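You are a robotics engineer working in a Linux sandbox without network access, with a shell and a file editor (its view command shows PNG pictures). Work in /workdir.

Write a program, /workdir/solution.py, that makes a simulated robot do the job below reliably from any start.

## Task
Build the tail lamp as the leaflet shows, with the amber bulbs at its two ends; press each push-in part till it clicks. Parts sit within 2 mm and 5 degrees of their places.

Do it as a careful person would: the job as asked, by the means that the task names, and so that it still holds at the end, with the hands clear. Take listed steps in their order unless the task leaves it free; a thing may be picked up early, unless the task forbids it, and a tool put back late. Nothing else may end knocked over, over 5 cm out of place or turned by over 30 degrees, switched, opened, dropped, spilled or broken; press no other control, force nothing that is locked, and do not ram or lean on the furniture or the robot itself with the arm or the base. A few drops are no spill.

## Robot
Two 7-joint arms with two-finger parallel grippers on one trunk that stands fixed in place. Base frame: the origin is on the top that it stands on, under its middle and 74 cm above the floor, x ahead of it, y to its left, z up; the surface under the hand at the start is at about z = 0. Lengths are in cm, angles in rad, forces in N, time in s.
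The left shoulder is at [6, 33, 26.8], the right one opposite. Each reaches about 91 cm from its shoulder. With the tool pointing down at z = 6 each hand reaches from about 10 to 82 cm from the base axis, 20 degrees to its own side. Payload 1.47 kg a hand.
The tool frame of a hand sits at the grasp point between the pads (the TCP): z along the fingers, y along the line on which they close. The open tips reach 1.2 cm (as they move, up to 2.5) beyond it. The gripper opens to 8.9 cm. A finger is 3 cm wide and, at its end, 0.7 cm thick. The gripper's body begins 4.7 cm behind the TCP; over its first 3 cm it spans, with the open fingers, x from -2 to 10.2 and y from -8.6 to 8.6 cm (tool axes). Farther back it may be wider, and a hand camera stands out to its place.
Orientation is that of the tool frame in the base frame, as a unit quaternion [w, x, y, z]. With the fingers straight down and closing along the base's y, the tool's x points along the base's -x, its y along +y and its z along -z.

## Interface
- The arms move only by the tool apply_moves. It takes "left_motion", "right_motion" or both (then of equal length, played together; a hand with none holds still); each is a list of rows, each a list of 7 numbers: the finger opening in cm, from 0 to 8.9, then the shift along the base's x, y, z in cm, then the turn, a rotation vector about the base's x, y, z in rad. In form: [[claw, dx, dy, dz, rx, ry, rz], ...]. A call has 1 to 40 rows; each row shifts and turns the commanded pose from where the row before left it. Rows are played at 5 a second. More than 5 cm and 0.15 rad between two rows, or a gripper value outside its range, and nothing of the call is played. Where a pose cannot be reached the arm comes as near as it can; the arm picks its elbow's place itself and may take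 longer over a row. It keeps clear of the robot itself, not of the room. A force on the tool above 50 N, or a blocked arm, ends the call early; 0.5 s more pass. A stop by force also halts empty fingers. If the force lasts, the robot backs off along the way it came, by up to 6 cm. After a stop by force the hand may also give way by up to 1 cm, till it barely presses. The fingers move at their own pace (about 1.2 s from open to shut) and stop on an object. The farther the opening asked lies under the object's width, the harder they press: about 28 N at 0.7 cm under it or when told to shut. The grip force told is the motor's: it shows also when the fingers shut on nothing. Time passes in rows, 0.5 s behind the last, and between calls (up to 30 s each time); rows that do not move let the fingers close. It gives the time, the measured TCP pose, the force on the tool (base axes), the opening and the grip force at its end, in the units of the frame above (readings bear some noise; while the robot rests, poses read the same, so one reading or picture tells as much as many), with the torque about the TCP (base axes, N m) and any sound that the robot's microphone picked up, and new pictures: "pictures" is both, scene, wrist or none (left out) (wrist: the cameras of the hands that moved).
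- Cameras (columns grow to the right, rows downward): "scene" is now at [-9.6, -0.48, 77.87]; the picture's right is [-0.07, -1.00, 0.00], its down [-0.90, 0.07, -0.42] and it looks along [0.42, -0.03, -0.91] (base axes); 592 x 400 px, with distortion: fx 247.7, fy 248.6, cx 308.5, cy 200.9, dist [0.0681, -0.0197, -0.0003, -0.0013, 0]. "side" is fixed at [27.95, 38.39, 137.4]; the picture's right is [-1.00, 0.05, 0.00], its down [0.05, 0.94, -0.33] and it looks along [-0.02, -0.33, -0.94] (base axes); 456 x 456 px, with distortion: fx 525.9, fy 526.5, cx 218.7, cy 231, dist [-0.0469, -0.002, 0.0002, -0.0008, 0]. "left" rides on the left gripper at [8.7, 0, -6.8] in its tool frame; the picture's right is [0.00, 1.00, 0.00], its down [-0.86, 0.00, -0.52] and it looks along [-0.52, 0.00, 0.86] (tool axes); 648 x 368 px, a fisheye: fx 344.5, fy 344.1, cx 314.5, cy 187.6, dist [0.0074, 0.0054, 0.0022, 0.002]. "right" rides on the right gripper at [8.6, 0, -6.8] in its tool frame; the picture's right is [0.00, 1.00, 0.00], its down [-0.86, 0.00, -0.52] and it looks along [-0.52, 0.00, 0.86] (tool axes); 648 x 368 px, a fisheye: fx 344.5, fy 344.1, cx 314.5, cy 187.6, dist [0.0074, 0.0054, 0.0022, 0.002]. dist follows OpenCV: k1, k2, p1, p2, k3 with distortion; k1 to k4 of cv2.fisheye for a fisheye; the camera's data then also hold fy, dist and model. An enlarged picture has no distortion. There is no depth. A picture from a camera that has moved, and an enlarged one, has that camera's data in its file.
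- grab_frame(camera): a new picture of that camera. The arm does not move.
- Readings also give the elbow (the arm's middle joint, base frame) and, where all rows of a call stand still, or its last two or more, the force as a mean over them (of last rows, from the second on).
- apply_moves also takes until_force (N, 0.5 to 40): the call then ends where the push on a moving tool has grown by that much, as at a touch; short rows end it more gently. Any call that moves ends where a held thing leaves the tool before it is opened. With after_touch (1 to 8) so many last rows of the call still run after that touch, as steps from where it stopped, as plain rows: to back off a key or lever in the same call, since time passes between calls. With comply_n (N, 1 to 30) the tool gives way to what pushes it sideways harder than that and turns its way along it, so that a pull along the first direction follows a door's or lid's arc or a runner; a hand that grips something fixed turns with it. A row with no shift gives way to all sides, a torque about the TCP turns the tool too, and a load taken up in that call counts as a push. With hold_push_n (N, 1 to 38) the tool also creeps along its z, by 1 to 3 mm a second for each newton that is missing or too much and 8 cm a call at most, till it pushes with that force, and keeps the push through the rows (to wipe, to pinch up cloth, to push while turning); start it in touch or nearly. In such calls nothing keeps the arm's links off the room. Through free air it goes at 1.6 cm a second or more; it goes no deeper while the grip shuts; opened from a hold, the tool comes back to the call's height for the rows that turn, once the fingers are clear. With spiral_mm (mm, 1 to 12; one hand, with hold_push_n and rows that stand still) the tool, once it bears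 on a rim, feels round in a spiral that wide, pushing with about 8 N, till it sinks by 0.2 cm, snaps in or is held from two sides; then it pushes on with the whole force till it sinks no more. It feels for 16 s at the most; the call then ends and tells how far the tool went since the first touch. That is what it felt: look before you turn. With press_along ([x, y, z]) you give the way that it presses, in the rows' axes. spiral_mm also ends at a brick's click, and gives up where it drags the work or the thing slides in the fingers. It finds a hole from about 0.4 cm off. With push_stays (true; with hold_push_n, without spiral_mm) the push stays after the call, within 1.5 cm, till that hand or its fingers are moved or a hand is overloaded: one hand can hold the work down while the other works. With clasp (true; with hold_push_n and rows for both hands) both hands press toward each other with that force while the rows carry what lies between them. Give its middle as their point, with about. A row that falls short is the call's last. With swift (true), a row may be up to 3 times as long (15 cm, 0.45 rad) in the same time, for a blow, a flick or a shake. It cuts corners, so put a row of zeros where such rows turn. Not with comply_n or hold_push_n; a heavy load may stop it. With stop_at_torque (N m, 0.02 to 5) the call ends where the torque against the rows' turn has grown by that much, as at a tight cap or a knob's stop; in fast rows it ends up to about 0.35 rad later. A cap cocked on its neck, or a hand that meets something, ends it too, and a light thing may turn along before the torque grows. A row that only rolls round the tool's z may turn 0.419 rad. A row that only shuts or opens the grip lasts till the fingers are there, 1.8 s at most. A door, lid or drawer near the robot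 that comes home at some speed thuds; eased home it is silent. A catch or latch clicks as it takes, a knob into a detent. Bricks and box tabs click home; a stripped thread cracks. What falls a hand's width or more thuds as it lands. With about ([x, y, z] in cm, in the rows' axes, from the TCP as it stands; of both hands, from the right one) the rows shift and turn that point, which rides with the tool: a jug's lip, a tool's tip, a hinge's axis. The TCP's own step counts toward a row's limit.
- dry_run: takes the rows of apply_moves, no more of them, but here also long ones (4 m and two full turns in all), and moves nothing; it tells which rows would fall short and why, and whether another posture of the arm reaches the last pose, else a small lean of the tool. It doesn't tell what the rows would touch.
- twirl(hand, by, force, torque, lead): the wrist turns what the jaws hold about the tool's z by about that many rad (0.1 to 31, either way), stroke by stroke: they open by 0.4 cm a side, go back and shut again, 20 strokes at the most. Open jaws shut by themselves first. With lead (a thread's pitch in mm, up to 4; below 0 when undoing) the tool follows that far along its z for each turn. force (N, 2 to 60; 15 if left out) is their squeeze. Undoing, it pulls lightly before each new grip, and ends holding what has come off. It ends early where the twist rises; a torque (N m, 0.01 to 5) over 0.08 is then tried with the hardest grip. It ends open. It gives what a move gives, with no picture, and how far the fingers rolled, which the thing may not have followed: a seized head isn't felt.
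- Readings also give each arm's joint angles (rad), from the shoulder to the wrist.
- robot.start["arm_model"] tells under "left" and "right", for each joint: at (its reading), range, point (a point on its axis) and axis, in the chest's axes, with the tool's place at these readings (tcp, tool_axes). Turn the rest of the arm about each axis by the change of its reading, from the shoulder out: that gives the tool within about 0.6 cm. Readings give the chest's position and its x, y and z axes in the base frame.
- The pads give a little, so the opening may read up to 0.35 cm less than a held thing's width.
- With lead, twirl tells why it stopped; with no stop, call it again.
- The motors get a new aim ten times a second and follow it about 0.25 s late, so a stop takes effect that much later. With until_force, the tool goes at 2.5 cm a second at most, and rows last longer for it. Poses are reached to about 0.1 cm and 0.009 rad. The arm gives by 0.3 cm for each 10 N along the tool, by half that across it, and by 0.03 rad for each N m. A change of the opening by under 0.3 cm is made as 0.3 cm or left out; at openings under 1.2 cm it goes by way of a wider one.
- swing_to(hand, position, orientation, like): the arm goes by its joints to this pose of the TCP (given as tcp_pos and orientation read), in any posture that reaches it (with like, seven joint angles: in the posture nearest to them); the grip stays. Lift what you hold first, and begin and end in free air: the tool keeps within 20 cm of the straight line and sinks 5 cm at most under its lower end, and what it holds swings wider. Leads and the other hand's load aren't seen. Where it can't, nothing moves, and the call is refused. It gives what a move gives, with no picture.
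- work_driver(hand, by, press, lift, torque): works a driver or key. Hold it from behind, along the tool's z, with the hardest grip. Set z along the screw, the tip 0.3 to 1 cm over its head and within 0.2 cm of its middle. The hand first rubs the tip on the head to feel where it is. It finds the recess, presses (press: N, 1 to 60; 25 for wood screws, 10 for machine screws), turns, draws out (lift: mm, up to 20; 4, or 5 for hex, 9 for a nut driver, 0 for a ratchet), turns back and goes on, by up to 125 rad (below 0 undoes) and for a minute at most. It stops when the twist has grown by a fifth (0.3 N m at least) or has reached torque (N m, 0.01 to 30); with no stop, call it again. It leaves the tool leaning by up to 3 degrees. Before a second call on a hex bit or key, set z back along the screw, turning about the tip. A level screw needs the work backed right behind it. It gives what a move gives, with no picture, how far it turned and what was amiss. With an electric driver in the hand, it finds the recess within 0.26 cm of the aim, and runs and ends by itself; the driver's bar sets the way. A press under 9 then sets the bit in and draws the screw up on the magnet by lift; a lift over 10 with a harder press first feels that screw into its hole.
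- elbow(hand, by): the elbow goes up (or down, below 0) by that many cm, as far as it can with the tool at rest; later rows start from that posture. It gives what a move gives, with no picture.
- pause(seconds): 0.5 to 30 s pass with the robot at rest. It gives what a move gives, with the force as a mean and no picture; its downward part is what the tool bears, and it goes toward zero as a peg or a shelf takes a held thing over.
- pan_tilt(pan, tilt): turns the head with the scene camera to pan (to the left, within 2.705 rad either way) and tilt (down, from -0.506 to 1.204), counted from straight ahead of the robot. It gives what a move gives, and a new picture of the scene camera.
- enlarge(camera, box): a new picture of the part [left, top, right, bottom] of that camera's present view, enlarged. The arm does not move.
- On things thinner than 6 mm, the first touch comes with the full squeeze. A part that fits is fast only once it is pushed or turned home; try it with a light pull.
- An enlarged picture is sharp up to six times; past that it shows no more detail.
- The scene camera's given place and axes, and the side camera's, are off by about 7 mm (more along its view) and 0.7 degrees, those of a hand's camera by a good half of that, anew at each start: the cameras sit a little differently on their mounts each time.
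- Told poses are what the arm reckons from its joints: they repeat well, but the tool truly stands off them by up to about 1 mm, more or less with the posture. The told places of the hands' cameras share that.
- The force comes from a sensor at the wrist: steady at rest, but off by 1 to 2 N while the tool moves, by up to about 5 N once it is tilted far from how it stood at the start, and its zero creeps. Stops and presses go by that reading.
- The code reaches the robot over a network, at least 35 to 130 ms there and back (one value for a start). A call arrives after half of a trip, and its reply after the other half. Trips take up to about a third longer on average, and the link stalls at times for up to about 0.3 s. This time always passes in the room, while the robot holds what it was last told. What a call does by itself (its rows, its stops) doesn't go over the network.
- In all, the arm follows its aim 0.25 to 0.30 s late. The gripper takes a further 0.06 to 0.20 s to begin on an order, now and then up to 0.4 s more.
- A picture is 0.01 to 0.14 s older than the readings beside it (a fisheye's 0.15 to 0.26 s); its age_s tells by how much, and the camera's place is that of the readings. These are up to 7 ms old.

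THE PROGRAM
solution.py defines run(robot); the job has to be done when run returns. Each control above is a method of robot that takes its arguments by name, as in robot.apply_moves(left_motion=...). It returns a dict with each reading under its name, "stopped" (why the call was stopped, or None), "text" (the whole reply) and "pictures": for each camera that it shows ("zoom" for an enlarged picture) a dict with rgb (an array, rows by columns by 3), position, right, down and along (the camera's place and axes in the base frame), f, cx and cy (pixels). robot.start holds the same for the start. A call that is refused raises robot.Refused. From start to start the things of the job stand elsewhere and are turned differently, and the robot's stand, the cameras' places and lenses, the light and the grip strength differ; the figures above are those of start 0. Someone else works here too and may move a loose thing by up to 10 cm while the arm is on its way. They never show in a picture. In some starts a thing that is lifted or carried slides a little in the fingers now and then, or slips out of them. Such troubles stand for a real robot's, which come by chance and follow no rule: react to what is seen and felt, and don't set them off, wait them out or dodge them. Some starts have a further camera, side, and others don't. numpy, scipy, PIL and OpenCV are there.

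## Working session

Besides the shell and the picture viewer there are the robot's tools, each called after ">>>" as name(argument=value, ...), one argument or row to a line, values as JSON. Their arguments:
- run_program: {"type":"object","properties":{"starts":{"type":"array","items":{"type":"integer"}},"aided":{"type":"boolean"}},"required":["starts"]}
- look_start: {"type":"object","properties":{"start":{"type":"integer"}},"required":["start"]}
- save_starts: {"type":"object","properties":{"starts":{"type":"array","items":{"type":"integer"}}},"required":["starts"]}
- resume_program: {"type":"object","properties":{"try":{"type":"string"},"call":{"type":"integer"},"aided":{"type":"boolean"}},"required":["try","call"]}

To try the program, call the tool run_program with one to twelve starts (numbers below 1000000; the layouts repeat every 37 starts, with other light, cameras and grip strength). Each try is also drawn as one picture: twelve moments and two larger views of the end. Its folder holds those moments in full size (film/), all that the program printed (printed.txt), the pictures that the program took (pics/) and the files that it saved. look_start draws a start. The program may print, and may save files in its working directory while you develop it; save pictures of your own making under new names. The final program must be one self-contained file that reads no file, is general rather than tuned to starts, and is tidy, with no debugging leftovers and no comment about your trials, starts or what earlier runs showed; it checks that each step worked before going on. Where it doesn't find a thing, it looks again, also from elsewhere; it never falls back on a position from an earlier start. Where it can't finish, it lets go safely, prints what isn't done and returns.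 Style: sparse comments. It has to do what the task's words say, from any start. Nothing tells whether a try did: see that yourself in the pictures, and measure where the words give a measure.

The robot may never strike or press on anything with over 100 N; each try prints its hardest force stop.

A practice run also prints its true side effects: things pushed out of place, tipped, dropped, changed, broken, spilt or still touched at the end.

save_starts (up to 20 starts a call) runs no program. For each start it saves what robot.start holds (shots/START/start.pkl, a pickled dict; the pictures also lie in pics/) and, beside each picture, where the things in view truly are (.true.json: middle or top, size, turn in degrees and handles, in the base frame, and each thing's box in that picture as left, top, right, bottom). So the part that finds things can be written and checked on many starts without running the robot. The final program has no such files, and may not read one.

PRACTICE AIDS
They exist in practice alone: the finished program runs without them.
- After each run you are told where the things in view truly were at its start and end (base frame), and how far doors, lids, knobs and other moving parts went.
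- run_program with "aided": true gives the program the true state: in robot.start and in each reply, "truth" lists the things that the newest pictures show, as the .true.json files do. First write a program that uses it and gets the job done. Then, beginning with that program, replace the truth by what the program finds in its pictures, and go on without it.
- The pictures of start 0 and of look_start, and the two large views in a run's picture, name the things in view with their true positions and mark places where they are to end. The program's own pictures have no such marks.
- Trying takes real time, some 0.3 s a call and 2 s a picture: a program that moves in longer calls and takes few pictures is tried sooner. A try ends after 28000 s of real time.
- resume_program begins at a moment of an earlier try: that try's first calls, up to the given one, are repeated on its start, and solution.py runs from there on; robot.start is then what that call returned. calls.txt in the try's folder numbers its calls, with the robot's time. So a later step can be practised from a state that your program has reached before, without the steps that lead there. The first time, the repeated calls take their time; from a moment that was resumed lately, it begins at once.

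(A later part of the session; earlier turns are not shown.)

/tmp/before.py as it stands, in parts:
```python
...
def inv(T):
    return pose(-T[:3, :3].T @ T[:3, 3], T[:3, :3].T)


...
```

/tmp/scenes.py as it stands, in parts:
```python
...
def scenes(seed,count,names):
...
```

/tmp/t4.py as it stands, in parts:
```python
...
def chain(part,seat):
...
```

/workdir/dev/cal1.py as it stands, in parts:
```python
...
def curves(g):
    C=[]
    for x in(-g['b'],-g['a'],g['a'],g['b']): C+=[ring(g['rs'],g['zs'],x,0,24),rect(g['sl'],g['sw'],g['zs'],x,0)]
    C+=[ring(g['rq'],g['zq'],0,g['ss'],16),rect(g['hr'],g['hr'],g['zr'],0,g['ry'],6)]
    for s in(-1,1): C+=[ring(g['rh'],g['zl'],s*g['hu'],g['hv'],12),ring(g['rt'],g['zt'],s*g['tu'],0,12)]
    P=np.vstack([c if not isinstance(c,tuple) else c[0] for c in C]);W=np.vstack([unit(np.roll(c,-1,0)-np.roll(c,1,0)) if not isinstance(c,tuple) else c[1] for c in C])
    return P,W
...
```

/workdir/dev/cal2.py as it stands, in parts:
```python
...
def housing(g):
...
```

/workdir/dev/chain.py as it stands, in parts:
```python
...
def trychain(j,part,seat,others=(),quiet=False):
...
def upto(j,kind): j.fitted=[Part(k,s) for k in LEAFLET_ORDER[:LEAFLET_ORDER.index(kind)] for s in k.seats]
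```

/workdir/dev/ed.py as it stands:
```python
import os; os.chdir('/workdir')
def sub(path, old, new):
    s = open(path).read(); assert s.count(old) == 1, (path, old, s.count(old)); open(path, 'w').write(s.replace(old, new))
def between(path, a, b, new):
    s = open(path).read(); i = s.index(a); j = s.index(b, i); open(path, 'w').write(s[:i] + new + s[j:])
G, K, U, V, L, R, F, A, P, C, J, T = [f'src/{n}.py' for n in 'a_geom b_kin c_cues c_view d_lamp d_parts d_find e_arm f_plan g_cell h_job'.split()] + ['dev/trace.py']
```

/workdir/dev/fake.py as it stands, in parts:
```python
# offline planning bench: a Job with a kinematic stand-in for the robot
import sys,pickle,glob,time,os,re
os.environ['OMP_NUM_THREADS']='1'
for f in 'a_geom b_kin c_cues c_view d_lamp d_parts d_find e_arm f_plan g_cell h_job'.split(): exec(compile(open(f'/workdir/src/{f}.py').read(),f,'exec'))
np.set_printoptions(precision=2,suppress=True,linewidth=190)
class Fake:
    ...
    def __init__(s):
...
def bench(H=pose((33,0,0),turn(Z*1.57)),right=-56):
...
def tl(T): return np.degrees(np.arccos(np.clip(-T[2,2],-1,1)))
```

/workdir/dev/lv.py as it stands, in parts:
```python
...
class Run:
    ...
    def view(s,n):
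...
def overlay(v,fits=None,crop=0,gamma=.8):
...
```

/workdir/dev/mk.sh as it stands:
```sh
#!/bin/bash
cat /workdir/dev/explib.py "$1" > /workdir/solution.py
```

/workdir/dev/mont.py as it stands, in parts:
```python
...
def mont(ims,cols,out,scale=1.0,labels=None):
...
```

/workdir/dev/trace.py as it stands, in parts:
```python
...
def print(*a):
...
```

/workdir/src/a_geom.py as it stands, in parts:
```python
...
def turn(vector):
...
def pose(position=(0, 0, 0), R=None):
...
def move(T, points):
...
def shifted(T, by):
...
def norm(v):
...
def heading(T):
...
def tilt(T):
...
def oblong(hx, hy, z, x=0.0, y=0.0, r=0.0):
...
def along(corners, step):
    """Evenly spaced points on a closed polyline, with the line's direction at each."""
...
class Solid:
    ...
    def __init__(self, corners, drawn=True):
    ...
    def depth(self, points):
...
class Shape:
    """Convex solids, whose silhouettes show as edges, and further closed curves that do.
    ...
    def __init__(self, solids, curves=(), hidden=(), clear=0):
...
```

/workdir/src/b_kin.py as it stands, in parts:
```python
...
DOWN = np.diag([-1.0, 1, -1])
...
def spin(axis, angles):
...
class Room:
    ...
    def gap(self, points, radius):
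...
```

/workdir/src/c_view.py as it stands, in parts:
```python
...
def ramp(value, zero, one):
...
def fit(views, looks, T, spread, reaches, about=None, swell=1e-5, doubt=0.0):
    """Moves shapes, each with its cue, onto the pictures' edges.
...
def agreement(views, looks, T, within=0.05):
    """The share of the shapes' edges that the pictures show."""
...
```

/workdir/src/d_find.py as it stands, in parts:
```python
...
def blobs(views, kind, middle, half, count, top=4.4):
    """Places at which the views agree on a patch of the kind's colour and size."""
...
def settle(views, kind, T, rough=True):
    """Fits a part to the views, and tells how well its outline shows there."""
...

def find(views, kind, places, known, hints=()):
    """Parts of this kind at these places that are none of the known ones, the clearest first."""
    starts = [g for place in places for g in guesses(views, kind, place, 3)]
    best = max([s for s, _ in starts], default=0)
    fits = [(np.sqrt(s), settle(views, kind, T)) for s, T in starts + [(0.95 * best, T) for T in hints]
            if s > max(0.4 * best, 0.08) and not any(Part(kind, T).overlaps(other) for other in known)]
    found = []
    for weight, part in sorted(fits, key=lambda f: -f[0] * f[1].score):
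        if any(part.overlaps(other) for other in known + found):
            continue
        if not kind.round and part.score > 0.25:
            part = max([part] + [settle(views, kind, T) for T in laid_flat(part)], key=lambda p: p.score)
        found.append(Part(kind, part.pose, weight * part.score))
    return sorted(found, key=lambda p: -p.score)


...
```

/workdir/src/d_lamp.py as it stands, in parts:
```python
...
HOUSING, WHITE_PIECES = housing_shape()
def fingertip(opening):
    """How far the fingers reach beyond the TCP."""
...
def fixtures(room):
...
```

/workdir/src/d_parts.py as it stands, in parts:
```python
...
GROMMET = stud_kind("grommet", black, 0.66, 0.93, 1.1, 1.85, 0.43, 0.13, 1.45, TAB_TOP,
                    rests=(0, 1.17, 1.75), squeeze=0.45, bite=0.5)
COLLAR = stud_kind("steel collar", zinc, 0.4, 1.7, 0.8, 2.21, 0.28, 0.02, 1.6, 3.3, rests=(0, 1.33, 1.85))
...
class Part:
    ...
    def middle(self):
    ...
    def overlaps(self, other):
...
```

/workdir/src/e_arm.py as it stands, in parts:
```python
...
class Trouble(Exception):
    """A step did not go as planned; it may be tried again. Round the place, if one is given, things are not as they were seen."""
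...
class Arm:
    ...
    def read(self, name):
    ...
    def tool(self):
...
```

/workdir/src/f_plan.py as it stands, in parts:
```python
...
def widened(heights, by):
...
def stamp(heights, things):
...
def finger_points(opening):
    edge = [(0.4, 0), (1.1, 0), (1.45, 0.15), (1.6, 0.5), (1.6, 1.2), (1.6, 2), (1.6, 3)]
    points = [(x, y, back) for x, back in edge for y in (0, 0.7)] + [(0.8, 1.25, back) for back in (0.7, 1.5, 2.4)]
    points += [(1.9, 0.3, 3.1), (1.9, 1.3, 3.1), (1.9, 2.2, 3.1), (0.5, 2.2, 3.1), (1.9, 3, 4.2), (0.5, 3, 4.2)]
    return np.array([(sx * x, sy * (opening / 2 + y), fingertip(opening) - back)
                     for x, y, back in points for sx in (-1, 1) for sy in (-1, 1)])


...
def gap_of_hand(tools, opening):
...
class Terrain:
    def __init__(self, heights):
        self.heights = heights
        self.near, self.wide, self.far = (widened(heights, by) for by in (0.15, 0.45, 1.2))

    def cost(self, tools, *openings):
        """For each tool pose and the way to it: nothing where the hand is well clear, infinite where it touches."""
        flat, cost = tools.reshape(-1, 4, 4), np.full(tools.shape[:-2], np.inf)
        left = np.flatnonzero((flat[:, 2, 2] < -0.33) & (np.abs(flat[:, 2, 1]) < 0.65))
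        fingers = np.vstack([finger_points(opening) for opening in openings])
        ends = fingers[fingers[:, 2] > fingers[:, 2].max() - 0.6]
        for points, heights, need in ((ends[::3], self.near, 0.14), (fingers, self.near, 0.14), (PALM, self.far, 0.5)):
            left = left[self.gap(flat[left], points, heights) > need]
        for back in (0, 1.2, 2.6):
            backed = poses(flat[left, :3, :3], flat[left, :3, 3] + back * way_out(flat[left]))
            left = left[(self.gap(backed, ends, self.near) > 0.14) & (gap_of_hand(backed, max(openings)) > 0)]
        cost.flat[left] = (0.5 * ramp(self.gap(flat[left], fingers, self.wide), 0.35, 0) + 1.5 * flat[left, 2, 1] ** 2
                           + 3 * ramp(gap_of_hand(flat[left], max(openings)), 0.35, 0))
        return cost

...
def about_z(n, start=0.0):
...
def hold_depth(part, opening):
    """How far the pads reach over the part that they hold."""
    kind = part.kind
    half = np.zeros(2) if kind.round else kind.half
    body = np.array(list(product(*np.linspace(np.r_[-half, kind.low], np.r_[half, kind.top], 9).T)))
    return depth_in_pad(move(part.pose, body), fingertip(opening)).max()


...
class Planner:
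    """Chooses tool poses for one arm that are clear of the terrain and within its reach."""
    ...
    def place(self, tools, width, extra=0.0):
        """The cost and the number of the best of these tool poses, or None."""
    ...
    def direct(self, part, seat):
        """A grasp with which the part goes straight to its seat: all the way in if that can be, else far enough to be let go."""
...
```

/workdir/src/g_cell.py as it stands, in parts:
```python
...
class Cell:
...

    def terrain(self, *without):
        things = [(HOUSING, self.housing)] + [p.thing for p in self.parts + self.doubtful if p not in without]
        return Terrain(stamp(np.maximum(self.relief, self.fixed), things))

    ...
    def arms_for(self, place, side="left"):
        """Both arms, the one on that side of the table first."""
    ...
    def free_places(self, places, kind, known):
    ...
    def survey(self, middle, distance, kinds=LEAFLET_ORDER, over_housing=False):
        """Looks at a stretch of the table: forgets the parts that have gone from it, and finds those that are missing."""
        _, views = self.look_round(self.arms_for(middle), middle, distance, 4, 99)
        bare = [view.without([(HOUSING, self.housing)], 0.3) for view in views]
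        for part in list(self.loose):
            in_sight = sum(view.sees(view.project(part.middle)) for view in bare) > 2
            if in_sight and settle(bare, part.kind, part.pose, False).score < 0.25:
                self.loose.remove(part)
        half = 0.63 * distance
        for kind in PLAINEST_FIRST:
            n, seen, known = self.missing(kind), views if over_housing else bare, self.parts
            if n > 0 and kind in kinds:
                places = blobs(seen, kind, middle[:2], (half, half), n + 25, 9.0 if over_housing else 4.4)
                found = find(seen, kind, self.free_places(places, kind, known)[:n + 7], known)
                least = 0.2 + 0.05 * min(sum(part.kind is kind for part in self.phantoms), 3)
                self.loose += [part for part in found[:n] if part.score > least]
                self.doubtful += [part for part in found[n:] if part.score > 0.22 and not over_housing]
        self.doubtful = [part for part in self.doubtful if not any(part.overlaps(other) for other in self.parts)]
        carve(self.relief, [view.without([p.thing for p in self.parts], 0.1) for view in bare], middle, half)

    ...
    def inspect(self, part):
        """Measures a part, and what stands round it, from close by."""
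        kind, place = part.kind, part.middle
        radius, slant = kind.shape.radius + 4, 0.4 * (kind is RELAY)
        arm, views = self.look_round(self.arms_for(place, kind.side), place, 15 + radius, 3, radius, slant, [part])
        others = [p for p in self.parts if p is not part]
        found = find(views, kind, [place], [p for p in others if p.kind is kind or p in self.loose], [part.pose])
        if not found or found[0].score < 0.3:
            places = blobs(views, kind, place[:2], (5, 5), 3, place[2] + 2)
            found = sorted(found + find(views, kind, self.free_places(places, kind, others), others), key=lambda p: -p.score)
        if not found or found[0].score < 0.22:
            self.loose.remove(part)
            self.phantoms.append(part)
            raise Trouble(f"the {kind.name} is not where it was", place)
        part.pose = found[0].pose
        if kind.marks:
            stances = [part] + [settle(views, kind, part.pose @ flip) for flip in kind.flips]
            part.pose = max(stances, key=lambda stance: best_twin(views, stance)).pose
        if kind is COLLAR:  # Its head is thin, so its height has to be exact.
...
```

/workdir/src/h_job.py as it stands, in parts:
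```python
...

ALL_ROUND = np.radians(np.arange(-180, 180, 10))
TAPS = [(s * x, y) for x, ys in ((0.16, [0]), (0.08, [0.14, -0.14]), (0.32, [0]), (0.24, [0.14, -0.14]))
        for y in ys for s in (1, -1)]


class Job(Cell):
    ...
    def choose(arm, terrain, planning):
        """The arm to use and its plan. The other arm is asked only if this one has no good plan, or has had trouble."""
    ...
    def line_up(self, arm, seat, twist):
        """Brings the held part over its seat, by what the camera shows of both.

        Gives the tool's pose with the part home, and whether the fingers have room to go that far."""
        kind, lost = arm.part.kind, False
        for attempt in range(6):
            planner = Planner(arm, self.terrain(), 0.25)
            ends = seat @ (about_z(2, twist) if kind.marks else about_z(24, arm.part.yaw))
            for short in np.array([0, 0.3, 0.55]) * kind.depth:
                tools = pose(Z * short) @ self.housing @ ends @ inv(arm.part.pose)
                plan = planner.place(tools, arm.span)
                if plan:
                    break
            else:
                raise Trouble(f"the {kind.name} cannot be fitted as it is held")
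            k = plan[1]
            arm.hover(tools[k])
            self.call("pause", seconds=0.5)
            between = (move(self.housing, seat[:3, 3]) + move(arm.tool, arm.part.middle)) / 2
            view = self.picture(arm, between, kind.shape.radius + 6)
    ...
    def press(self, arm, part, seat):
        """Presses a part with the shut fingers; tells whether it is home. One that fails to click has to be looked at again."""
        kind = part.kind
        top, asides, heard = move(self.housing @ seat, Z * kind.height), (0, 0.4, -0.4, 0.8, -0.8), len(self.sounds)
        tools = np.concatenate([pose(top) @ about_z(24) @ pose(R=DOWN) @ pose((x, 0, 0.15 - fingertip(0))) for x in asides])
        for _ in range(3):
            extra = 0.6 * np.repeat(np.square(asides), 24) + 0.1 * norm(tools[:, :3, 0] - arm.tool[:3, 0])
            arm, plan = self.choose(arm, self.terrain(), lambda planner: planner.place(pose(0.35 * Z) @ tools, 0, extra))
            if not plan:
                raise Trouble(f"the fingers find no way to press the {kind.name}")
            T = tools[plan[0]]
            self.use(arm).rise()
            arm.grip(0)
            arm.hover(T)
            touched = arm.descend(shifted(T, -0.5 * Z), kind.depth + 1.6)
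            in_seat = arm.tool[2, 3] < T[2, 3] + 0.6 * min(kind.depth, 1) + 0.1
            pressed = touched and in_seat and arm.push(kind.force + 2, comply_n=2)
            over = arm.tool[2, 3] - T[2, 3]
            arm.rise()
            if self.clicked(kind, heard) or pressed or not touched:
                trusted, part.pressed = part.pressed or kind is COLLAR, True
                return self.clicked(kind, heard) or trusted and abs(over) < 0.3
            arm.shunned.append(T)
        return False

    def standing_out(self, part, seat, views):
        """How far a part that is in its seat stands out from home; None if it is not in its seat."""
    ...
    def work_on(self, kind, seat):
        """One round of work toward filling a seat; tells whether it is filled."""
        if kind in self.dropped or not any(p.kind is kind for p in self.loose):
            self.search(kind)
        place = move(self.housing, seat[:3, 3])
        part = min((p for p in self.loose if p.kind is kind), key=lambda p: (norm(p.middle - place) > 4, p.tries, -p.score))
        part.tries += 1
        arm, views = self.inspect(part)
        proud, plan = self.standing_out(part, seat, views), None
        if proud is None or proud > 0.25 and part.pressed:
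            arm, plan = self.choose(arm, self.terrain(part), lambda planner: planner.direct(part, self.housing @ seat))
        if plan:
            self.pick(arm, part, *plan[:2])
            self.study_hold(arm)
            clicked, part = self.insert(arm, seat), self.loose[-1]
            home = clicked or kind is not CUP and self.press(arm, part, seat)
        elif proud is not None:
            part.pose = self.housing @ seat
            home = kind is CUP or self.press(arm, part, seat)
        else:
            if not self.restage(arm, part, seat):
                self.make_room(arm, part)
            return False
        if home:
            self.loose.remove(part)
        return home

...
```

```bash
cd /workdir && cat > /tmp/t28.py <<'EOF'
exec(open('/workdir/dev/lv.py').read())
R=Run(36,26)
for ns in ((125,126,127),(128,129,130)):
    vs=[R.view(n) for n in ns]; H=vs[0].l['housing']; T=H@GROMMET.seats[0]
    for dz in (0,.3):
        T0=shifted(T,Z*dz)
        p=settle(vs,GROMMET,T0,False); print('fine',(inv(T)@p.pose)[:3,3],tilt(p.pose),p.score)
        e=[(GROMMET.shape,None)]
        F=fit(vs,e,T0,(.2,.2,.2,.1,.1,1e-4),(.25,.15,.1,.06)); print('edge',(inv(T)@F)[:3,3],tilt(F),agreement(vs,e,F,.06),agreement(vs,GROMMET.looks,F,.06))
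        vv=vs
        e=[(Shape([GROMMET.shape.solids[0].corners],GROMMET.shape.curves[:2]),None)]
        F=fit(vs,e,T0,(.2,.2,.2,.1,.1,1e-4),(.25,.15,.1,.06)); print('head',(inv(T)@F)[:3,3],tilt(F),agreement(vs,e,F,.06))
mont([overlay(R.view(n),[],0,.5) for n in (125,126,127)],3,'/workdir/pics/m.png',.6,['a','b','c'])
EOF
python /tmp/t28.py
```

```text
fine [ 0.033 -0.     0.061] 0.004156761588152062 0.33882712630038464
edge [0.116 0.053 0.123] 0.043145687538889296 0.5974210758342965 0.4347526169929613
head [0.187 0.123 0.135] 0.13456757282595055 0.5617577611743612
fine [ 0.051 -0.006  0.251] 0.044879444064991655 0.349040200347929
edge [0.126 0.052 0.127] 0.04772892795858976 0.5977876894043059 0.4356437132209002
head [0.276 0.026 0.189] 0.1568294780359715 0.580673708679209
fine [0.097 0.023 0.046] 0.04784593799634936 0.313253204962609
edge [0.29  0.106 0.182] 0.16478339352435653 0.6469313882804733 0.4642219502066801
head [0.273 0.105 0.18 ] 0.15605365016406464 0.6509904816461166
fine [ 0.022 -0.023  0.286] 0.020366441104456873 0.3448646500641325
edge [0.197 0.027 0.182] 0.09017982010383528 0.6074009829602208 0.43769165269592486
head [0.318 0.052 0.199] 0.17452235563274296 0.6456319921568276
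```

View /workdir/pics/m.png

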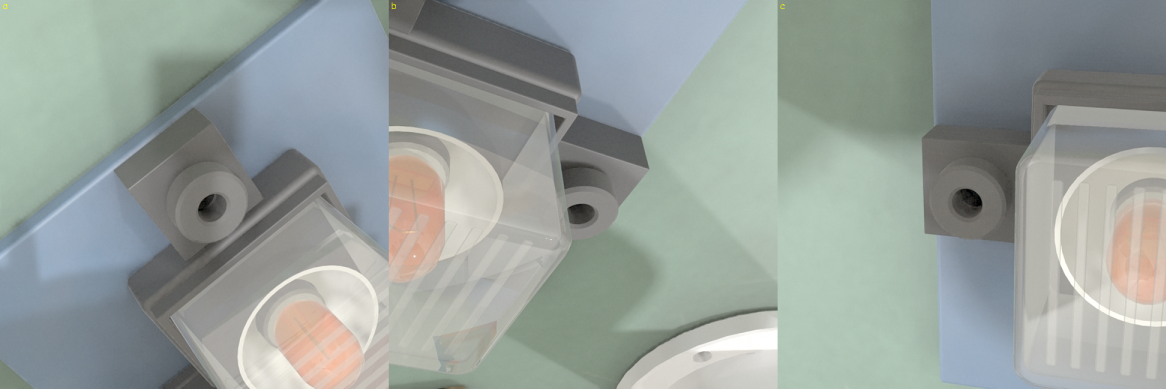

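```bash
cd /workdir && cp -r src /tmp/bak37pre && cat > /tmp/e1.py <<'EOF'
exec(open('/workdir/dev/ed.py').read())
sub(P, """(0.5, 2.2, 3.1), (1.9, 3, 4.2), (0.5, 3, 4.2)]
""", """(0.5, 2.2, 3.1), (1.9, 3, 4.2), (0.5, 3, 4.2)]
    points += [(1.6, y, back) for y in (0.8, 2) for back in (3.7, 4.3, 4.9, 5.6, 6.4)]
""")
sub(P, """    def __init__(self, heights):
        self.heights = heights
        self.near, self.wide, self.far = (widened(heights, by) for by in (0.15, 0.45, 1.2))
""", """    def __init__(self, heights, margin):
        self.heights = heights
        self.near, self.close, self.wide, self.far = (widened(heights, by) for by in (margin, 0.3, 0.45, 1.2))
""")
sub(P, """        cost.flat[left] = (0.5 * ramp(self.gap(flat[left], fingers, self.wide), 0.35, 0) + 1.5 * flat[left, 2, 1] ** 2
                           + 3 * ramp(gap_of_hand(flat[left], max(openings)), 0.35, 0))
""", """        cramped = sum(ramp(self.gap(flat[left], fingers, heights), 0.35, 0) for heights in (self.close, self.wide))
        cost.flat[left] = 0.4 * cramped + 1.5 * flat[left, 2, 1] ** 2 + 3 * ramp(gap_of_hand(flat[left], max(openings)), 0.35, 0)
""")
sub(C, """    def terrain(self, *without):""", """    def terrain(self, *without, margin=0.15):""")
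sub(C, """stamp(np.maximum(self.relief, self.fixed), things))""", """stamp(np.maximum(self.relief, self.fixed), things), margin)""")
sub(J, """            planner = Planner(arm, self.terrain(), 0.25)
            ends = seat @ (about_z(2, twist) if kind.marks else about_z(24, arm.part.yaw))
            for short in np.array([0, 0.3, 0.55]) * kind.depth:
                tools = pose(Z * short) @ self.housing @ ends @ inv(arm.part.pose)
                plan = planner.place(tools, arm.span)
""", """            ends = seat @ (about_z(2, twist) if kind.marks else about_z(24, arm.part.yaw))
            for margin, short in product((0.15, 0), np.array([0, 0.3, 0.55]) * kind.depth):
                tools = pose(Z * short) @ self.housing @ ends @ inv(arm.part.pose)
                plan = Planner(arm, self.terrain(margin=margin), 0.25).place(tools, arm.span)
""")
between(J, """        kind = part.kind
        top, asides""", """            if not plan:
                raise Trouble(f"the fingers find no way to press""", """        kind, heard = part.kind, len(self.sounds)
        over_top = pose(move(self.housing @ seat, Z * (kind.height + 0.35))) @ about_z(24)
        tools = np.concatenate([over_top @ pose(R=DOWN @ spin(1, lean)) @ pose((x, 0, 0.5 - fingertip(0))) for x, lean in TOUCHES])
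        for _ in range(3):
            extra = np.repeat(np.square(TOUCHES) @ (0.6, 15), 24) + 0.1 * norm(tools[:, :3, 0] - arm.tool[:3, 0])
            arm, plan = self.choose(arm, self.terrain(), lambda planner: planner.place(pose(0.35 * Z) @ tools, 0, extra))
""")
sub(J, """ALL_ROUND = np.radians(np.arange(-180, 180, 10))
""", """ALL_ROUND = np.radians(np.arange(-180, 180, 10))
# How the shut fingers may press: how far aside, and at what lean. Leaning, they press with a corner.
TOUCHES = [(0, 0)] + [(s * x, s * lean) for x, lean in ((0.4, 0), (0.8, 0), (1.1, 0.17), (1.1, 0.35)) for s in (1, -1)]
""")
sub(J, "part.pressed or kind is COLLAR, True", "part.pressed or kind in (GROMMET, COLLAR), True")
sub(J, """        arm, views = self.inspect(part)
        proud, plan = self.standing_out(part, seat, views), None
""", """        arm, proud, plan = self.arms_for(place)[0], 0, None
        # In its black seat, a grommet is felt better than it is seen.
        if kind is not GROMMET or part.pressed or part.tries > 2 or norm(part.pose[:3, 3] - place) > 0.4:
            arm, views = self.inspect(part)
            proud = self.standing_out(part, seat, views)
""")
sub(F, """def find(views, kind, places, known, hints=()):""", """def find(views, kind, places, known, housing, hints=()):""")
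sub(F, """    fits = [(np.sqrt(s), settle(views, kind, T)) for s, T in starts + [(0.95 * best, T) for T in hints]
            if s > max(0.4 * best, 0.08) and not any(Part(kind, T).overlaps(other) for other in known)]
    found = []
    for weight, part in sorted(fits, key=lambda f: -f[0] * f[1].score):
        if any(part.overlaps(other) for other in known + found):
            continue
""", """    starts = [(s, T, True) for s, T in starts] + [(0.95 * best, T, rough) for T in hints for rough in (True, False)]
    fits = [(np.sqrt(s), settle(views, kind, T, rough)) for s, T, rough in starts
            if s > max(0.4 * best, 0.08) and not any(Part(kind, T).overlaps(other) for other in known)]
    found = []
    for weight, part in sorted(fits, key=lambda f: -f[0] * f[1].score):
        buried = any(s.depth(move(inv(housing), part.middle[None]))[0] > 0.3 for s in HOUSING.solids)
        if buried or any(part.overlaps(other) for other in known + found):
            continue
""")
sub(C, "self.free_places(places, kind, known)[:n + 7], known)", "self.free_places(places, kind, known)[:n + 7], known, self.housing)")
sub(C, "or p in self.loose], [part.pose])", "or p in self.loose], self.housing, [part.pose])")
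sub(C, """            places = blobs(views, kind, place[:2], (5, 5), 3, place[2] + 2)
            found = sorted(found + find(views, kind, self.free_places(places, kind, others), others), key=lambda p: -p.score)
""", """            places = self.free_places(blobs(views, kind, place[:2], (5, 5), 3, place[2] + 2), kind, others)
            found = sorted(found + find(views, kind, places, others, self.housing), key=lambda p: -p.score)
""")
EOF
python /tmp/e1.py && awk 'length>130{print FILENAME": "FNR": "length}' src/*.py; cat /tmp/t24.py | head -30; ls shots | head -50 | tr '\n' ' '
```

```text
src/h_job.py: 242: 131
exec(open('/workdir/dev/lv.py').read())
def p(k,T): return f'{move(T,k.shape.middle).round(2)} t{np.degrees(tilt(T)):.0f} y{np.degrees(heading(T)):.0f}'
import re
for d in sorted(glob.glob('runs/03[56]_start*'))[int(sys.argv[1])::2]:
    run,start=int(d[5:8]),int(d.split('start')[1]); R=Run(run,start); n=0
    while n<len(R.L)-2:
        l=R.L[n]
        if 'inspect' in l['tag'] and l['fits'] and 'lens' in l['fits'][0][0]:
            k,T0=KINDS[l['fits'][0][0]],l['fits'][0][1]
            ns=[m for m in range(n,n+3) if R.L[m].get('fits') and R.L[m]['fits'][0][1] is T0]
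            vs=[R.view(m) for m in ns]; t=time.time()
            f=find(vs,k,[move(T0,k.shape.middle)],[],[T0])
            if f:
                a=f[0]; s0=settle(vs,k,T0,False).score; s1=settle(vs,k,a.pose,False).score; best_twin(vs,a)
                D=inv(T0)@a.pose
                if tilt(D)>.04 or norm(a.middle-move(T0,k.shape.middle))>.1: print(run,start,n,k.name,p(k,T0),round(s0,2),'->',p(k,a.pose),round(s1,2),f'{time.time()-t:.1f}s',flush=True)
            else: print(run,start,n,'none')
            n+=len(ns)
        else: n+=1
0 1 10 11 12 13 14 15 16 17 18 19 2 3 4 5 6 7 8 9 
```

```bash
cd /workdir && cat > /tmp/e2.py <<'EOF'
exec(open('/workdir/dev/ed.py').read())
sub(J, """        over_top = pose(move(self.housing @ seat, Z * (kind.height + 0.35))) @ about_z(24)
        tools = np.concatenate([over_top @ pose(R=DOWN @ spin(1, lean)) @ pose((x, 0, 0.5 - fingertip(0))) for x, lean in TOUCHES])
""", """        over = pose(move(self.housing @ seat, Z * (kind.height + 0.35))) @ about_z(24)
        tools = np.concatenate([over @ pose(R=DOWN @ spin(1, lean)) @ pose((x, 0, 0.5 - fingertip(0))) for x, lean in TOUCHES])
""")
sub(J, "            over = arm.tool[2, 3] - T[2, 3]\n", "            proud = arm.tool[2, 3] - T[2, 3]\n")
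sub(J, "trusted and abs(over) < 0.3", "trusted and abs(proud) < 0.3")
EOF
python /tmp/e2.py; cat > /tmp/t29.py <<'EOF'
exec(open('/workdir/dev/chain.py').read())
def load(run,start): return pickle.load(open(f'/workdir/runs/{run:03d}_start{start}/log.pkl','rb'))
Hs={}
for d in sorted(glob.glob('/workdir/runs/03[3-6]_start*/log.pkl')):
    s=int(d.split('start')[1].split('/')[0]); L=pickle.load(open(d,'rb')); l=[x for x in L if 'leaflet' in x][-1]; Hs[s%37]=(l['housing'],l['leaflet'])
pickle.dump(Hs,open('/tmp/Hs.pkl','wb'))
print(len(Hs),[(k,*H[:2,3].round().astype(int).tolist(),int(np.degrees(heading(H)))) for k,(H,_) in sorted(Hs.items())])
EOF
python /tmp/t29.py
```

```text
20 [(0, 25, -5, 154), (1, 25, -6, 32), (5, 32, 6, 26), (7, 26, 1, 161), (10, 29, -5, -176), (12, 33, 0, -83), (15, 31, 8, -1), (16, 24, 4, 146), (18, 36, 2, -87), (20, 29, -4, -41), (21, 30, 0, 133), (22, 33, 5, -89), (23, 25, 2, -169), (24, 34, -1, 144), (25, 28, -4, 26), (26, 27, 9, -28), (27, 31, 1, 47), (28, 35, 1, 157), (29, 32, 8, -5), (30, 35, 11, -86)]
```

```bash
cd /workdir && cat > /tmp/t30.py <<'EOF'
exec(open('/workdir/dev/chain.py').read())
Hs=pickle.load(open('/tmp/Hs.pkl','rb')); rng=np.random.default_rng(int(sys.argv[1])); t0=time.time()
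cases=[(k,*v) for k,v in sorted(Hs.items())][int(sys.argv[1])%2::2] if int(sys.argv[1])<2 else []
for n in range(60):
    H=pose((rng.uniform(23,37),rng.uniform(-8,12),0),turn(Z*rng.uniform(-3.14,3.14)))
    c=move(H,oblong(16,7.8,0)); e=along(c,.5)[0]
    if min(norm(e[:,:2]).min()-6.5,norm(e[:,:2]-(6,33)).min()-8,norm(e[:,:2]-(6,-33)).min()-8)<0: continue
    cases.append((f'r{n}',H,(pose((max(H[0,3]+21,c[:,0].max()+3),3,0)),21.5)))
def lined(j,a,seat):
    kind=a.part.kind; ends=seat@about_z(24,a.part.yaw)
    for margin,short in product((0.15,0),np.array([0,.3,.55])*kind.depth):
        if Planner(a,j.terrain(margin=margin),.25).place(pose(Z*short)@j.housing@ends@inv(a.part.pose),a.span): return 'abc'[int(short/kind.depth*3.7)] if margin else 'T'
    return '-'
for name,H,leaf in cases:
    if time.time()-t0>520: break
    r,j=bench(H,-48); j.room.leaflet,j.room.half=leaf; j.fixtures=fixtures(j.room); j.fixed[:]=0; stamp(j.fixed,j.fixtures); out=[]; bad=False
    for kind in (GROMMET,COLLAR):
      for seat in kind.seats:
        upto(j,kind); part=Part(kind,pose((33,36,.85))); part.tries=1; j.loose=[part]; a=j.arms['left']
        for b in j.arms.values(): b.part=None
        a,plan=j.choose(a,j.terrain(part),lambda pl:pl.direct(part,H@seat))
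        if not plan:
            part.pose=pose((33,-30,.85)); a,plan=j.choose(j.arms['right'],j.terrain(part),lambda pl:pl.direct(part,H@seat))
        s='NONE'
        if plan:
            j.loose=[]; s=f'{a.side[0]}{tl(plan[2]@plan[0]):.0f}'; a.span=plan[1]-(.22 if kind is GROMMET else .1); a.claw=a.span-.2
            for dx,dz,dp in ((0,0,0),(.1,-.1,0),(-.1,-.1,0),(0,.1,.04),(0,0,-.04)):
                held=inv(plan[0]); m=pose(move(held,Z*1.4)); a.part=Part(kind,pose((dx,0,dz))@m@pose(R=turn(Y*dp))@inv(m)@held); s+=lined(j,a,seat)
            a.part=None
        j.loose=[Part(kind,H@seat)]
        over=pose(move(H@seat,Z*(kind.height+.35)))@about_z(24)
        tools=np.concatenate([over@pose(R=DOWN@spin(1,lean))@pose((x,0,.5-fingertip(0))) for x,lean in TOUCHES]); extra=np.repeat(np.square(TOUCHES)@(.6,15),24)
        b,pp=j.choose(a,j.terrain(),lambda pl:pl.place(pose(.35*Z)@tools,0,extra))
        s+=f' p{b.side[0]}{pp[0]//24}' if pp else ' NOPRESS'
        bad|='-' in s or 'NO' in s or 'T' in s or (pp and pp[0]//24>4)
        out.append(s)
    if bad: print(name,[move(H,s[:3,3])[:2].round().astype(int).tolist() for s in GROMMET.seats],' | '.join(out),flush=True)
print('done',name)
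EOF
python /tmp/t30.py 0 > /tmp/o0.txt 2>&1 & python /tmp/t30.py 1 > /tmp/o1.txt 2>&1; wait; cat /tmp/o0.txt /tmp/o1.txt
```

```text
23 [[39, 4], [11, -1]] l0bccbb pl2 | l0b-TT- pl4 | l0bbbbb pl2 | l0b-TT- pl4
r1 [[35, 1], [11, 16]] l0bccbb pl1 | l20bcbbT pl8 | l0bbbbb pl1 | l20bbcbb pl8
r12 [[43, 4], [17, 16]] l0bccbb pl1 | l10bbcbb pl6 | l0bbbbb pl1 | l10cbTTb pl6
r13 [[22, 16], [34, -9]] l10bcbbb pl5 | l0bccbb pl1 | l10bbTTb pl5 | l0bbbbb pl1
r16 [[27, -5], [21, 23]] l0bccbb pl1 | l20bcbbc pl7 | l0bbbbb pl1 | l20bcbbc pl8
r22 [[16, 22], [35, 0]] NONE pr8 | l0bccbb pl1 | l20bbcbb pl8 | l0bbbbb pl1
r23 [[37, -2], [12, 11]] l0bccbb pl1 | l10bcTTb pl6 | l0bbbbb pl1 | l10bbTTb pl6
r25 [[43, 4], [15, 5]] l0bccbb pl2 | l0bccTb pl2 | l0bbbbb pl2 | l0bbbTb pl2
r31 [[49, 8], [21, 15]] l0bccbb pl2 | l0bbbb- pl2 | l0bbbbb pl2 | l0bcbb- pl0
r32 [[36, 2], [14, 21]] l0bccbb pl1 | NONE NOPRESS | l0bbbbb pl1 | l20bbcb- pl8
done r33
16 [[36, -4], [13, 12]] l0bccbb pl1 | l10bcTTb pl6 | l0bbbbb pl1 | l10bbTTb pl6
26 [[14, 16], [39, 2]] l20bcbbb pl8 | l0bccbb pl1 | l20bbTTb pl8 | l0bbbbb pl1
r3 [[9, 4], [37, 10]] l10bbcbb pl6 | l0bccbb pl2 | l10cbTTb pl6 | l0bbbbb pl2
r4 [[23, 21], [32, -6]] l10bbcbb pl6 | l0bccbb pl1 | l10bbTTb pl6 | l0bbbbb pl1
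r13 [[32, -7], [15, 16]] l0bccbb pl1 | l10bbcb- pl6 | l0bbbbb pl1 | l10bbTT- pl7
r20 [[18, -19], [36, 3]] l10bcTTb pl6 | l0bccbb pl1 | l10bbTTb pl6 | l0bbbbb pl1
r22 [[31, -9], [21, 18]] l0bccbb pl1 | l10bbcbb pl5 | l0bbbbb pl1 | l10bbTTb pl6
r25 [[36, -2], [11, 12]] l0bccbb pl1 | l10bcTTb pl6 | l0bbbbb pl1 | l10bbTTb pl6
r32 [[14, 14], [35, -5]] l10bcTTb pl5 | l0bccbb pl1 | l10bbTTb pl6 | l0bbbbb pl1
done r36
```

```bash
cd /workdir && grep -n -E "STOP" runs/036_start*/log.txt | grep -v touch | cut -c1-210; grep -B4 -A5 -E "^  397 apply" runs/036_start20/log.txt | cut -c1-170;  grep -B3 -A5 -E "^  772 apply" runs/036_start21/log.txt | cut -c1-190
```

```text
runs/036_start192/log.txt:422:  343 apply r [0. 0. 0.] hold_push_n=8 spiral_mm=3 -> [34.68 -1.8   6.42] t1 F[-0.9 -0.7  2.5] w5.80 g22  STOP  it sank and bears again, or is held from two sides [-0.12, 0.05, -0.
runs/036_start192/log.txt:611:  481 apply r [0. 0. 0.] hold_push_n=8 spiral_mm=3 -> [33.16  4.53  5.68] t20 F[-0.6 -1.   1.3] w3.16 g19  STOP  it sank and bears again, or is held from two sides [-0.08, -0.12, -
runs/036_start192/log.txt:691:  541 apply r [0. 0. 0.] hold_push_n=8 spiral_mm=3 -> [22.26  8.46  5.62] t19 F[-0.7  0.4  0.3] w3.19 g20  STOP  it sank and bears again, or is held from two sides [0.01, -0.07, 0.
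runs/036_start192/log.txt:939:  741 apply r [0. 0. 0.] hold_push_n=8 spiral_mm=3 -> [24.19 -4.86  7.41] t20 F[0.  1.1 0.2] w2.76 g21  STOP  it sank and bears again, or is held from two sides [-0.17, 0.06, -0.13
runs/036_start20/log.txt:489:  397 apply r [0. 0. 0.] hold_push_n=30 -> [29.08 -4.18  5.5 ] t0 F[-1.  -3.   5.5] w5.80 g27  STOP  the force on the tool passed its limit at 55 N (the readings are from 
runs/036_start21/log.txt:622:  502 apply r [0. 0. 0.] hold_push_n=8 spiral_mm=3 -> [29.65  8.07  5.32] t2 F[-0.3  1.2  0.5] w3.17 g22 HEARD snap STOP  it sank and bears again, or is held from two sides [-0.11, 
runs/036_start21/log.txt:900:  739 apply l [0. 0. 0.] hold_push_n=8 spiral_mm=3 -> [20.14 10.55  5.76] t10 F[-0.2 -0.4  0.9] w1.58 g20  STOP  it sank and bears again, or is held from two sides [0.0, 0.05, -1.44
runs/036_start21/log.txt:941:  772 apply r [0. 0. 0.] hold_push_n=8 spiral_mm=3 -> [25.57 -3.91  6.18] t24 F[ 0.  -1.   0.8] w2.84 g23 HEARD snap STOP  the force on the tool passed its limit at 50 N (the readin
runs/036_start21/log.txt:942:  773 apply r [0. 0. 0.] hold_push_n=5 -> [25.57 -3.9   6.18] t24 F[ 0.1 -0.9  0.5] w2.84 g25  STOP  the force on the tool passed its limit at 50 N (the readings are from 
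runs/036_start22/log.txt:608:  489 apply r [0. 0. 0.] hold_push_n=8 spiral_mm=3 -> [26.93 10.34  5.58] t28 F[-0.2 -2.1  1.6] w3.19 g22  STOP  it sank and bears again, or is held from two sides [0.1, 0.01, 0.0]
runs/036_start23/log.txt:893:  672 apply l [0. 0. 0.] hold_push_n=8 spiral_mm=3 -> [17.86  5.86  5.53] t0 F[ 0.1  1.6 -0.1] w3.20 g22  STOP  it sank and bears again, or is held from two sides [-0.08, -0.01, 0.0
runs/036_start26/log.txt:19:  40 swing r   -> [ 24.11 -22.44  28.86] t1 F[0.2 0.3 0.2] w8.89 g0  STOP  the arm was blocked (forearm on something outside) 
runs/036_start26/log.txt:22:  41 swing r   -> [ 22.97 -22.92  28.51] t0 F[-0.2  0.3  0.3] w8.89 g0  STOP  the arm was blocked (forearm on something outside) 
runs/036_start26/log.txt:383:  319 apply l [0. 0. 0.] hold_push_n=8 spiral_mm=3 -> [29.04  7.47  7.79] t1 F[0.5 0.2 1.3] w1.91 g28  STOP  it sank and bears again, or is held from two sides [-0.07, -0.14, 0.04]
runs/036_start26/log.txt:589:  475 apply r [0. 0. 0.] hold_push_n=8 spiral_mm=3 -> [23.63  3.75  6.52] t23 F[5.  2.6 1.2] w4.20 g27 HEARD snap STOP  it sank and bears again, or is held from two sides [-0.08, -0
runs/036_start26/log.txt:598:  480 swing r   -> [ 31.31 -17.4   10.07] t5 F[ 0.6  0.8 -0.5] w8.89 g0  STOP  the arm was blocked (forearm on something outside) 
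runs/036_start26/log.txt:603:  482 swing r   -> [ 30.59 -17.41  11.84] t4 F[ 0.7  1.  -0.4] w8.89 g0  STOP  the arm was blocked (forearm on something outside) 
runs/036_start26/log.txt:608:  483 swing r   -> [ 30.59 -17.41  11.84] t4 F[ 0.7  1.  -0.4] w8.89 g0  STOP  the arm was blocked (forearm on something outside) 
runs/036_start26/log.txt:619:  493 swing r   -> [ 23.32 -33.1   11.97] t17 F[ 0.6  0.9 -0.2] w8.89 g0  STOP  the arm was blocked (forearm on something outside) 
runs/036_start26/log.txt:701:  559 apply l [0. 0. 0.] hold_push_n=8 spiral_mm=3 -> [28.9   1.11  5.71] t19 F[ 0.1 -0.5  0.5] w3.17 g27  STOP  it sank and bears again, or is held from two sides [-0.23, -0.17, -0
runs/036_start27/log.txt:504:  390 apply l [0. 0. 0.] hold_push_n=8 spiral_mm=3 -> [34.94 -2.49  6.58] t1 F[-0.5  0.2  1.5] w1.12 g19  STOP  it sank and bears again, or is held from two sides [-0.22, -0.07, -0.
runs/036_start27/log.txt:1009:  798 apply r [0. 0. 0.] hold_push_n=8 spiral_mm=3 -> [26.26  5.02  7.4 ] t21 F[ 0.1 -0.6  0.5] w2.74 g27  STOP  it sank and bears again, or is held from two sides [-0.21, -0.16, -
runs/036_start28/log.txt:771:  598 apply r [0. 0. 0.] hold_push_n=8 spiral_mm=3 -> [42.4   3.73  5.78] t20 F[-1.1 -0.3  1.7] w3.16 g27  STOP  it sank and bears again, or is held from two sides [-0.1, -0.04, -0.
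runs/036_start28/log.txt:983:  776 apply l [0. 0. 0.] hold_push_n=8 spiral_mm=3 -> [48.52 -4.63  5.67] t1 F[0.6 0.5 0.2] w1.60 g19 HEARD pop STOP  it sank and bears again, or is held from two sides [-0.21, 0.17
runs/036_start28/log.txt:1023:  809 apply l [0. 0. 0.] hold_push_n=8 spiral_mm=3 -> [21.24  6.61  5.68] t11 F[ 1.3 -0.2  0.7] w1.55 g20  STOP  it sank and bears again, or is held from two sides [-0.15, 0.12, -1
runs/036_start28/log.txt:1064:  842 apply r [0. 0. 0.] hold_push_n=8 spiral_mm=3 -> [32.7  -4.69  7.51] t19 F[-2.2  0.3  0.9] w2.80 g27  STOP  it sank and bears again, or is held from two sides [0.1, 0.16, -0.3
runs/036_start29/log.txt:561:  456 apply r [0. 0. 0.] hold_push_n=8 spiral_mm=3 -> [31.24  2.51  6.65] t0 F[ 0.2 -0.8  1.4] w4.20 g27  STOP  it sank and bears again, or is held from two sides [-0.01, -0.28, -0.
runs/036_start29/log.txt:594:  484 apply r [0. 0. 0.] hold_push_n=8 spiral_mm=3 -> [25.4   3.04  5.93] t20 F[ 0.9 -1.6  1.5] w3.15 g22  STOP  it sank and bears again, or is held from two sides [-0.04, -0.02, -0
runs/036_start30/log.txt:19:  40 swing r   -> [ 24.23 -22.72  28.91] t0 F[-0.4  0.1 -0.1] w8.89 g0  STOP  the arm was blocked (forearm on something outside) 
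runs/036_start30/log.txt:22:  41 swing r   -> [ 23.18 -22.91  28.63] t0 F[-0.1 -0.1  0. ] w8.89 g0  STOP  the arm was blocked (forearm on something outside) 
runs/036_start30/log.txt:472:  390 swing r   -> [ 28.39 -28.55  20.38] t5 F[-0.5  0.2  0.1] w8.89 g0  STOP  the arm was blocked (forearm on something outside) 
< refit_housing [V89] = [{[29.09 -3.86  0.  ] t0 y-41} 0.91] moved [ 0.01 -0.    0.  ] -0.001 0.1s
< line_up  = [{[29.22 -3.98  6.26] t180 y139} True]  0.3s
  395 apply r [ 0.01 -0.02 -6.3 ] until_force=3.5 -> [29.22 -3.97  6.32] t0 F[ 0.5 -0.4  1.6] w5.80 g27  STOP  touch 
  396 apply r [0. 0. 0.] hold_push_n=16.5 -> [29.02 -4.21  5.85] t0 F[ 4.2  3.2 -1.6] w5.80 g27   
  397 apply r [0. 0. 0.] hold_push_n=30 -> [29.08 -4.18  5.5 ] t0 F[-1.  -3.   5.5] w5.80 g27  STOP  the force on the tool passed its limit at 55 N (the readings are from
  398 apply r [0. 0. 0.]  -> [29.08 -4.18  5.49] t0 F[ 0.7 -0.1  0.8] w6.41 g0 HEARD snap  
  399 apply r [0.   0.   5.69]  -> [29.05 -4.18 11.17] t0 F[ 0.7 -0.1  0.7] w6.41 g0   
< insert  = True  0.3s
< work_on  = True  2.5s
> work_on small lens {[ 0.   -5.3   2.85] t0 y0}
< refit_housing [V140] = [{[29.89  0.19  0.01] t0 y134} 0.72] moved [-0.02  0.03  0.01] 0.005 0.1s
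< line_up  = [{[25.33 -4.04  7.32] t160 y-145} True]  0.3s
  771 apply r [ 0.04  0.02 -6.83] until_force=3.5 -> [25.35 -4.06  8.19] t20 F[ 0.6 -0.5 -0.6] w2.71 g21  STOP  touch 
  772 apply r [0. 0. 0.] hold_push_n=8 spiral_mm=3 -> [25.57 -3.91  6.18] t24 F[ 0.  -1.   0.8] w2.84 g23 HEARD snap STOP  the force on the tool passed its limit at 50 N (the readings are fr
  773 apply r [0. 0. 0.] hold_push_n=5 -> [25.57 -3.9   6.18] t24 F[ 0.1 -0.9  0.5] w2.84 g25  STOP  the force on the tool passed its limit at 50 N (the readings are from 
  774 apply r [0. 0. 0.]  -> [25.57 -3.9   6.18] t24 F[ 0.3 -0.6 -0.3] w3.33 g0   
  775 apply r [0.   0.   5.41]  -> [25.58 -3.86 11.61] t24 F[ 0.1 -0.7 -0.3] w3.33 g0   
< insert  = True  0.3s
< work_on  = True  2.2s
```

```bash
cd /workdir && cat /tmp/t22.py | head -12; cat > /tmp/t31.py <<'EOF'
exec(open('/tmp/scenes.py').read())
t0=time.time(); n=ok=0
for j,p,seat,others in scenes(int(sys.argv[1]),40,'sacgrf'):
    if time.time()-t0>300: break
    n+=1; ok+=trychain(j,p,seat,others,quiet=True)
print(ok,n,time.time()-t0)
EOF
python /tmp/t31.py 11 > /tmp/o0.txt 2>&1 & python /tmp/t31.py 12 > /tmp/o1.txt 2>&1; wait; cut -c1-220 /tmp/o0.txt /tmp/o1.txt; ./mk.sh dev; python -m pyflakes solution.py 2>/dev/null | head
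```

```text
exec(open('/tmp/scenes.py').read())
for j,p,seat,others in scenes(5,4,'sacr'): trychain(j,p,seat,others)
40 40 285.64306640625
small bulb [54.3 25.9  0.6] t90 y21: NONE gap 9.0 7s
39 40 215.71113801002502
2269 solution.py
```

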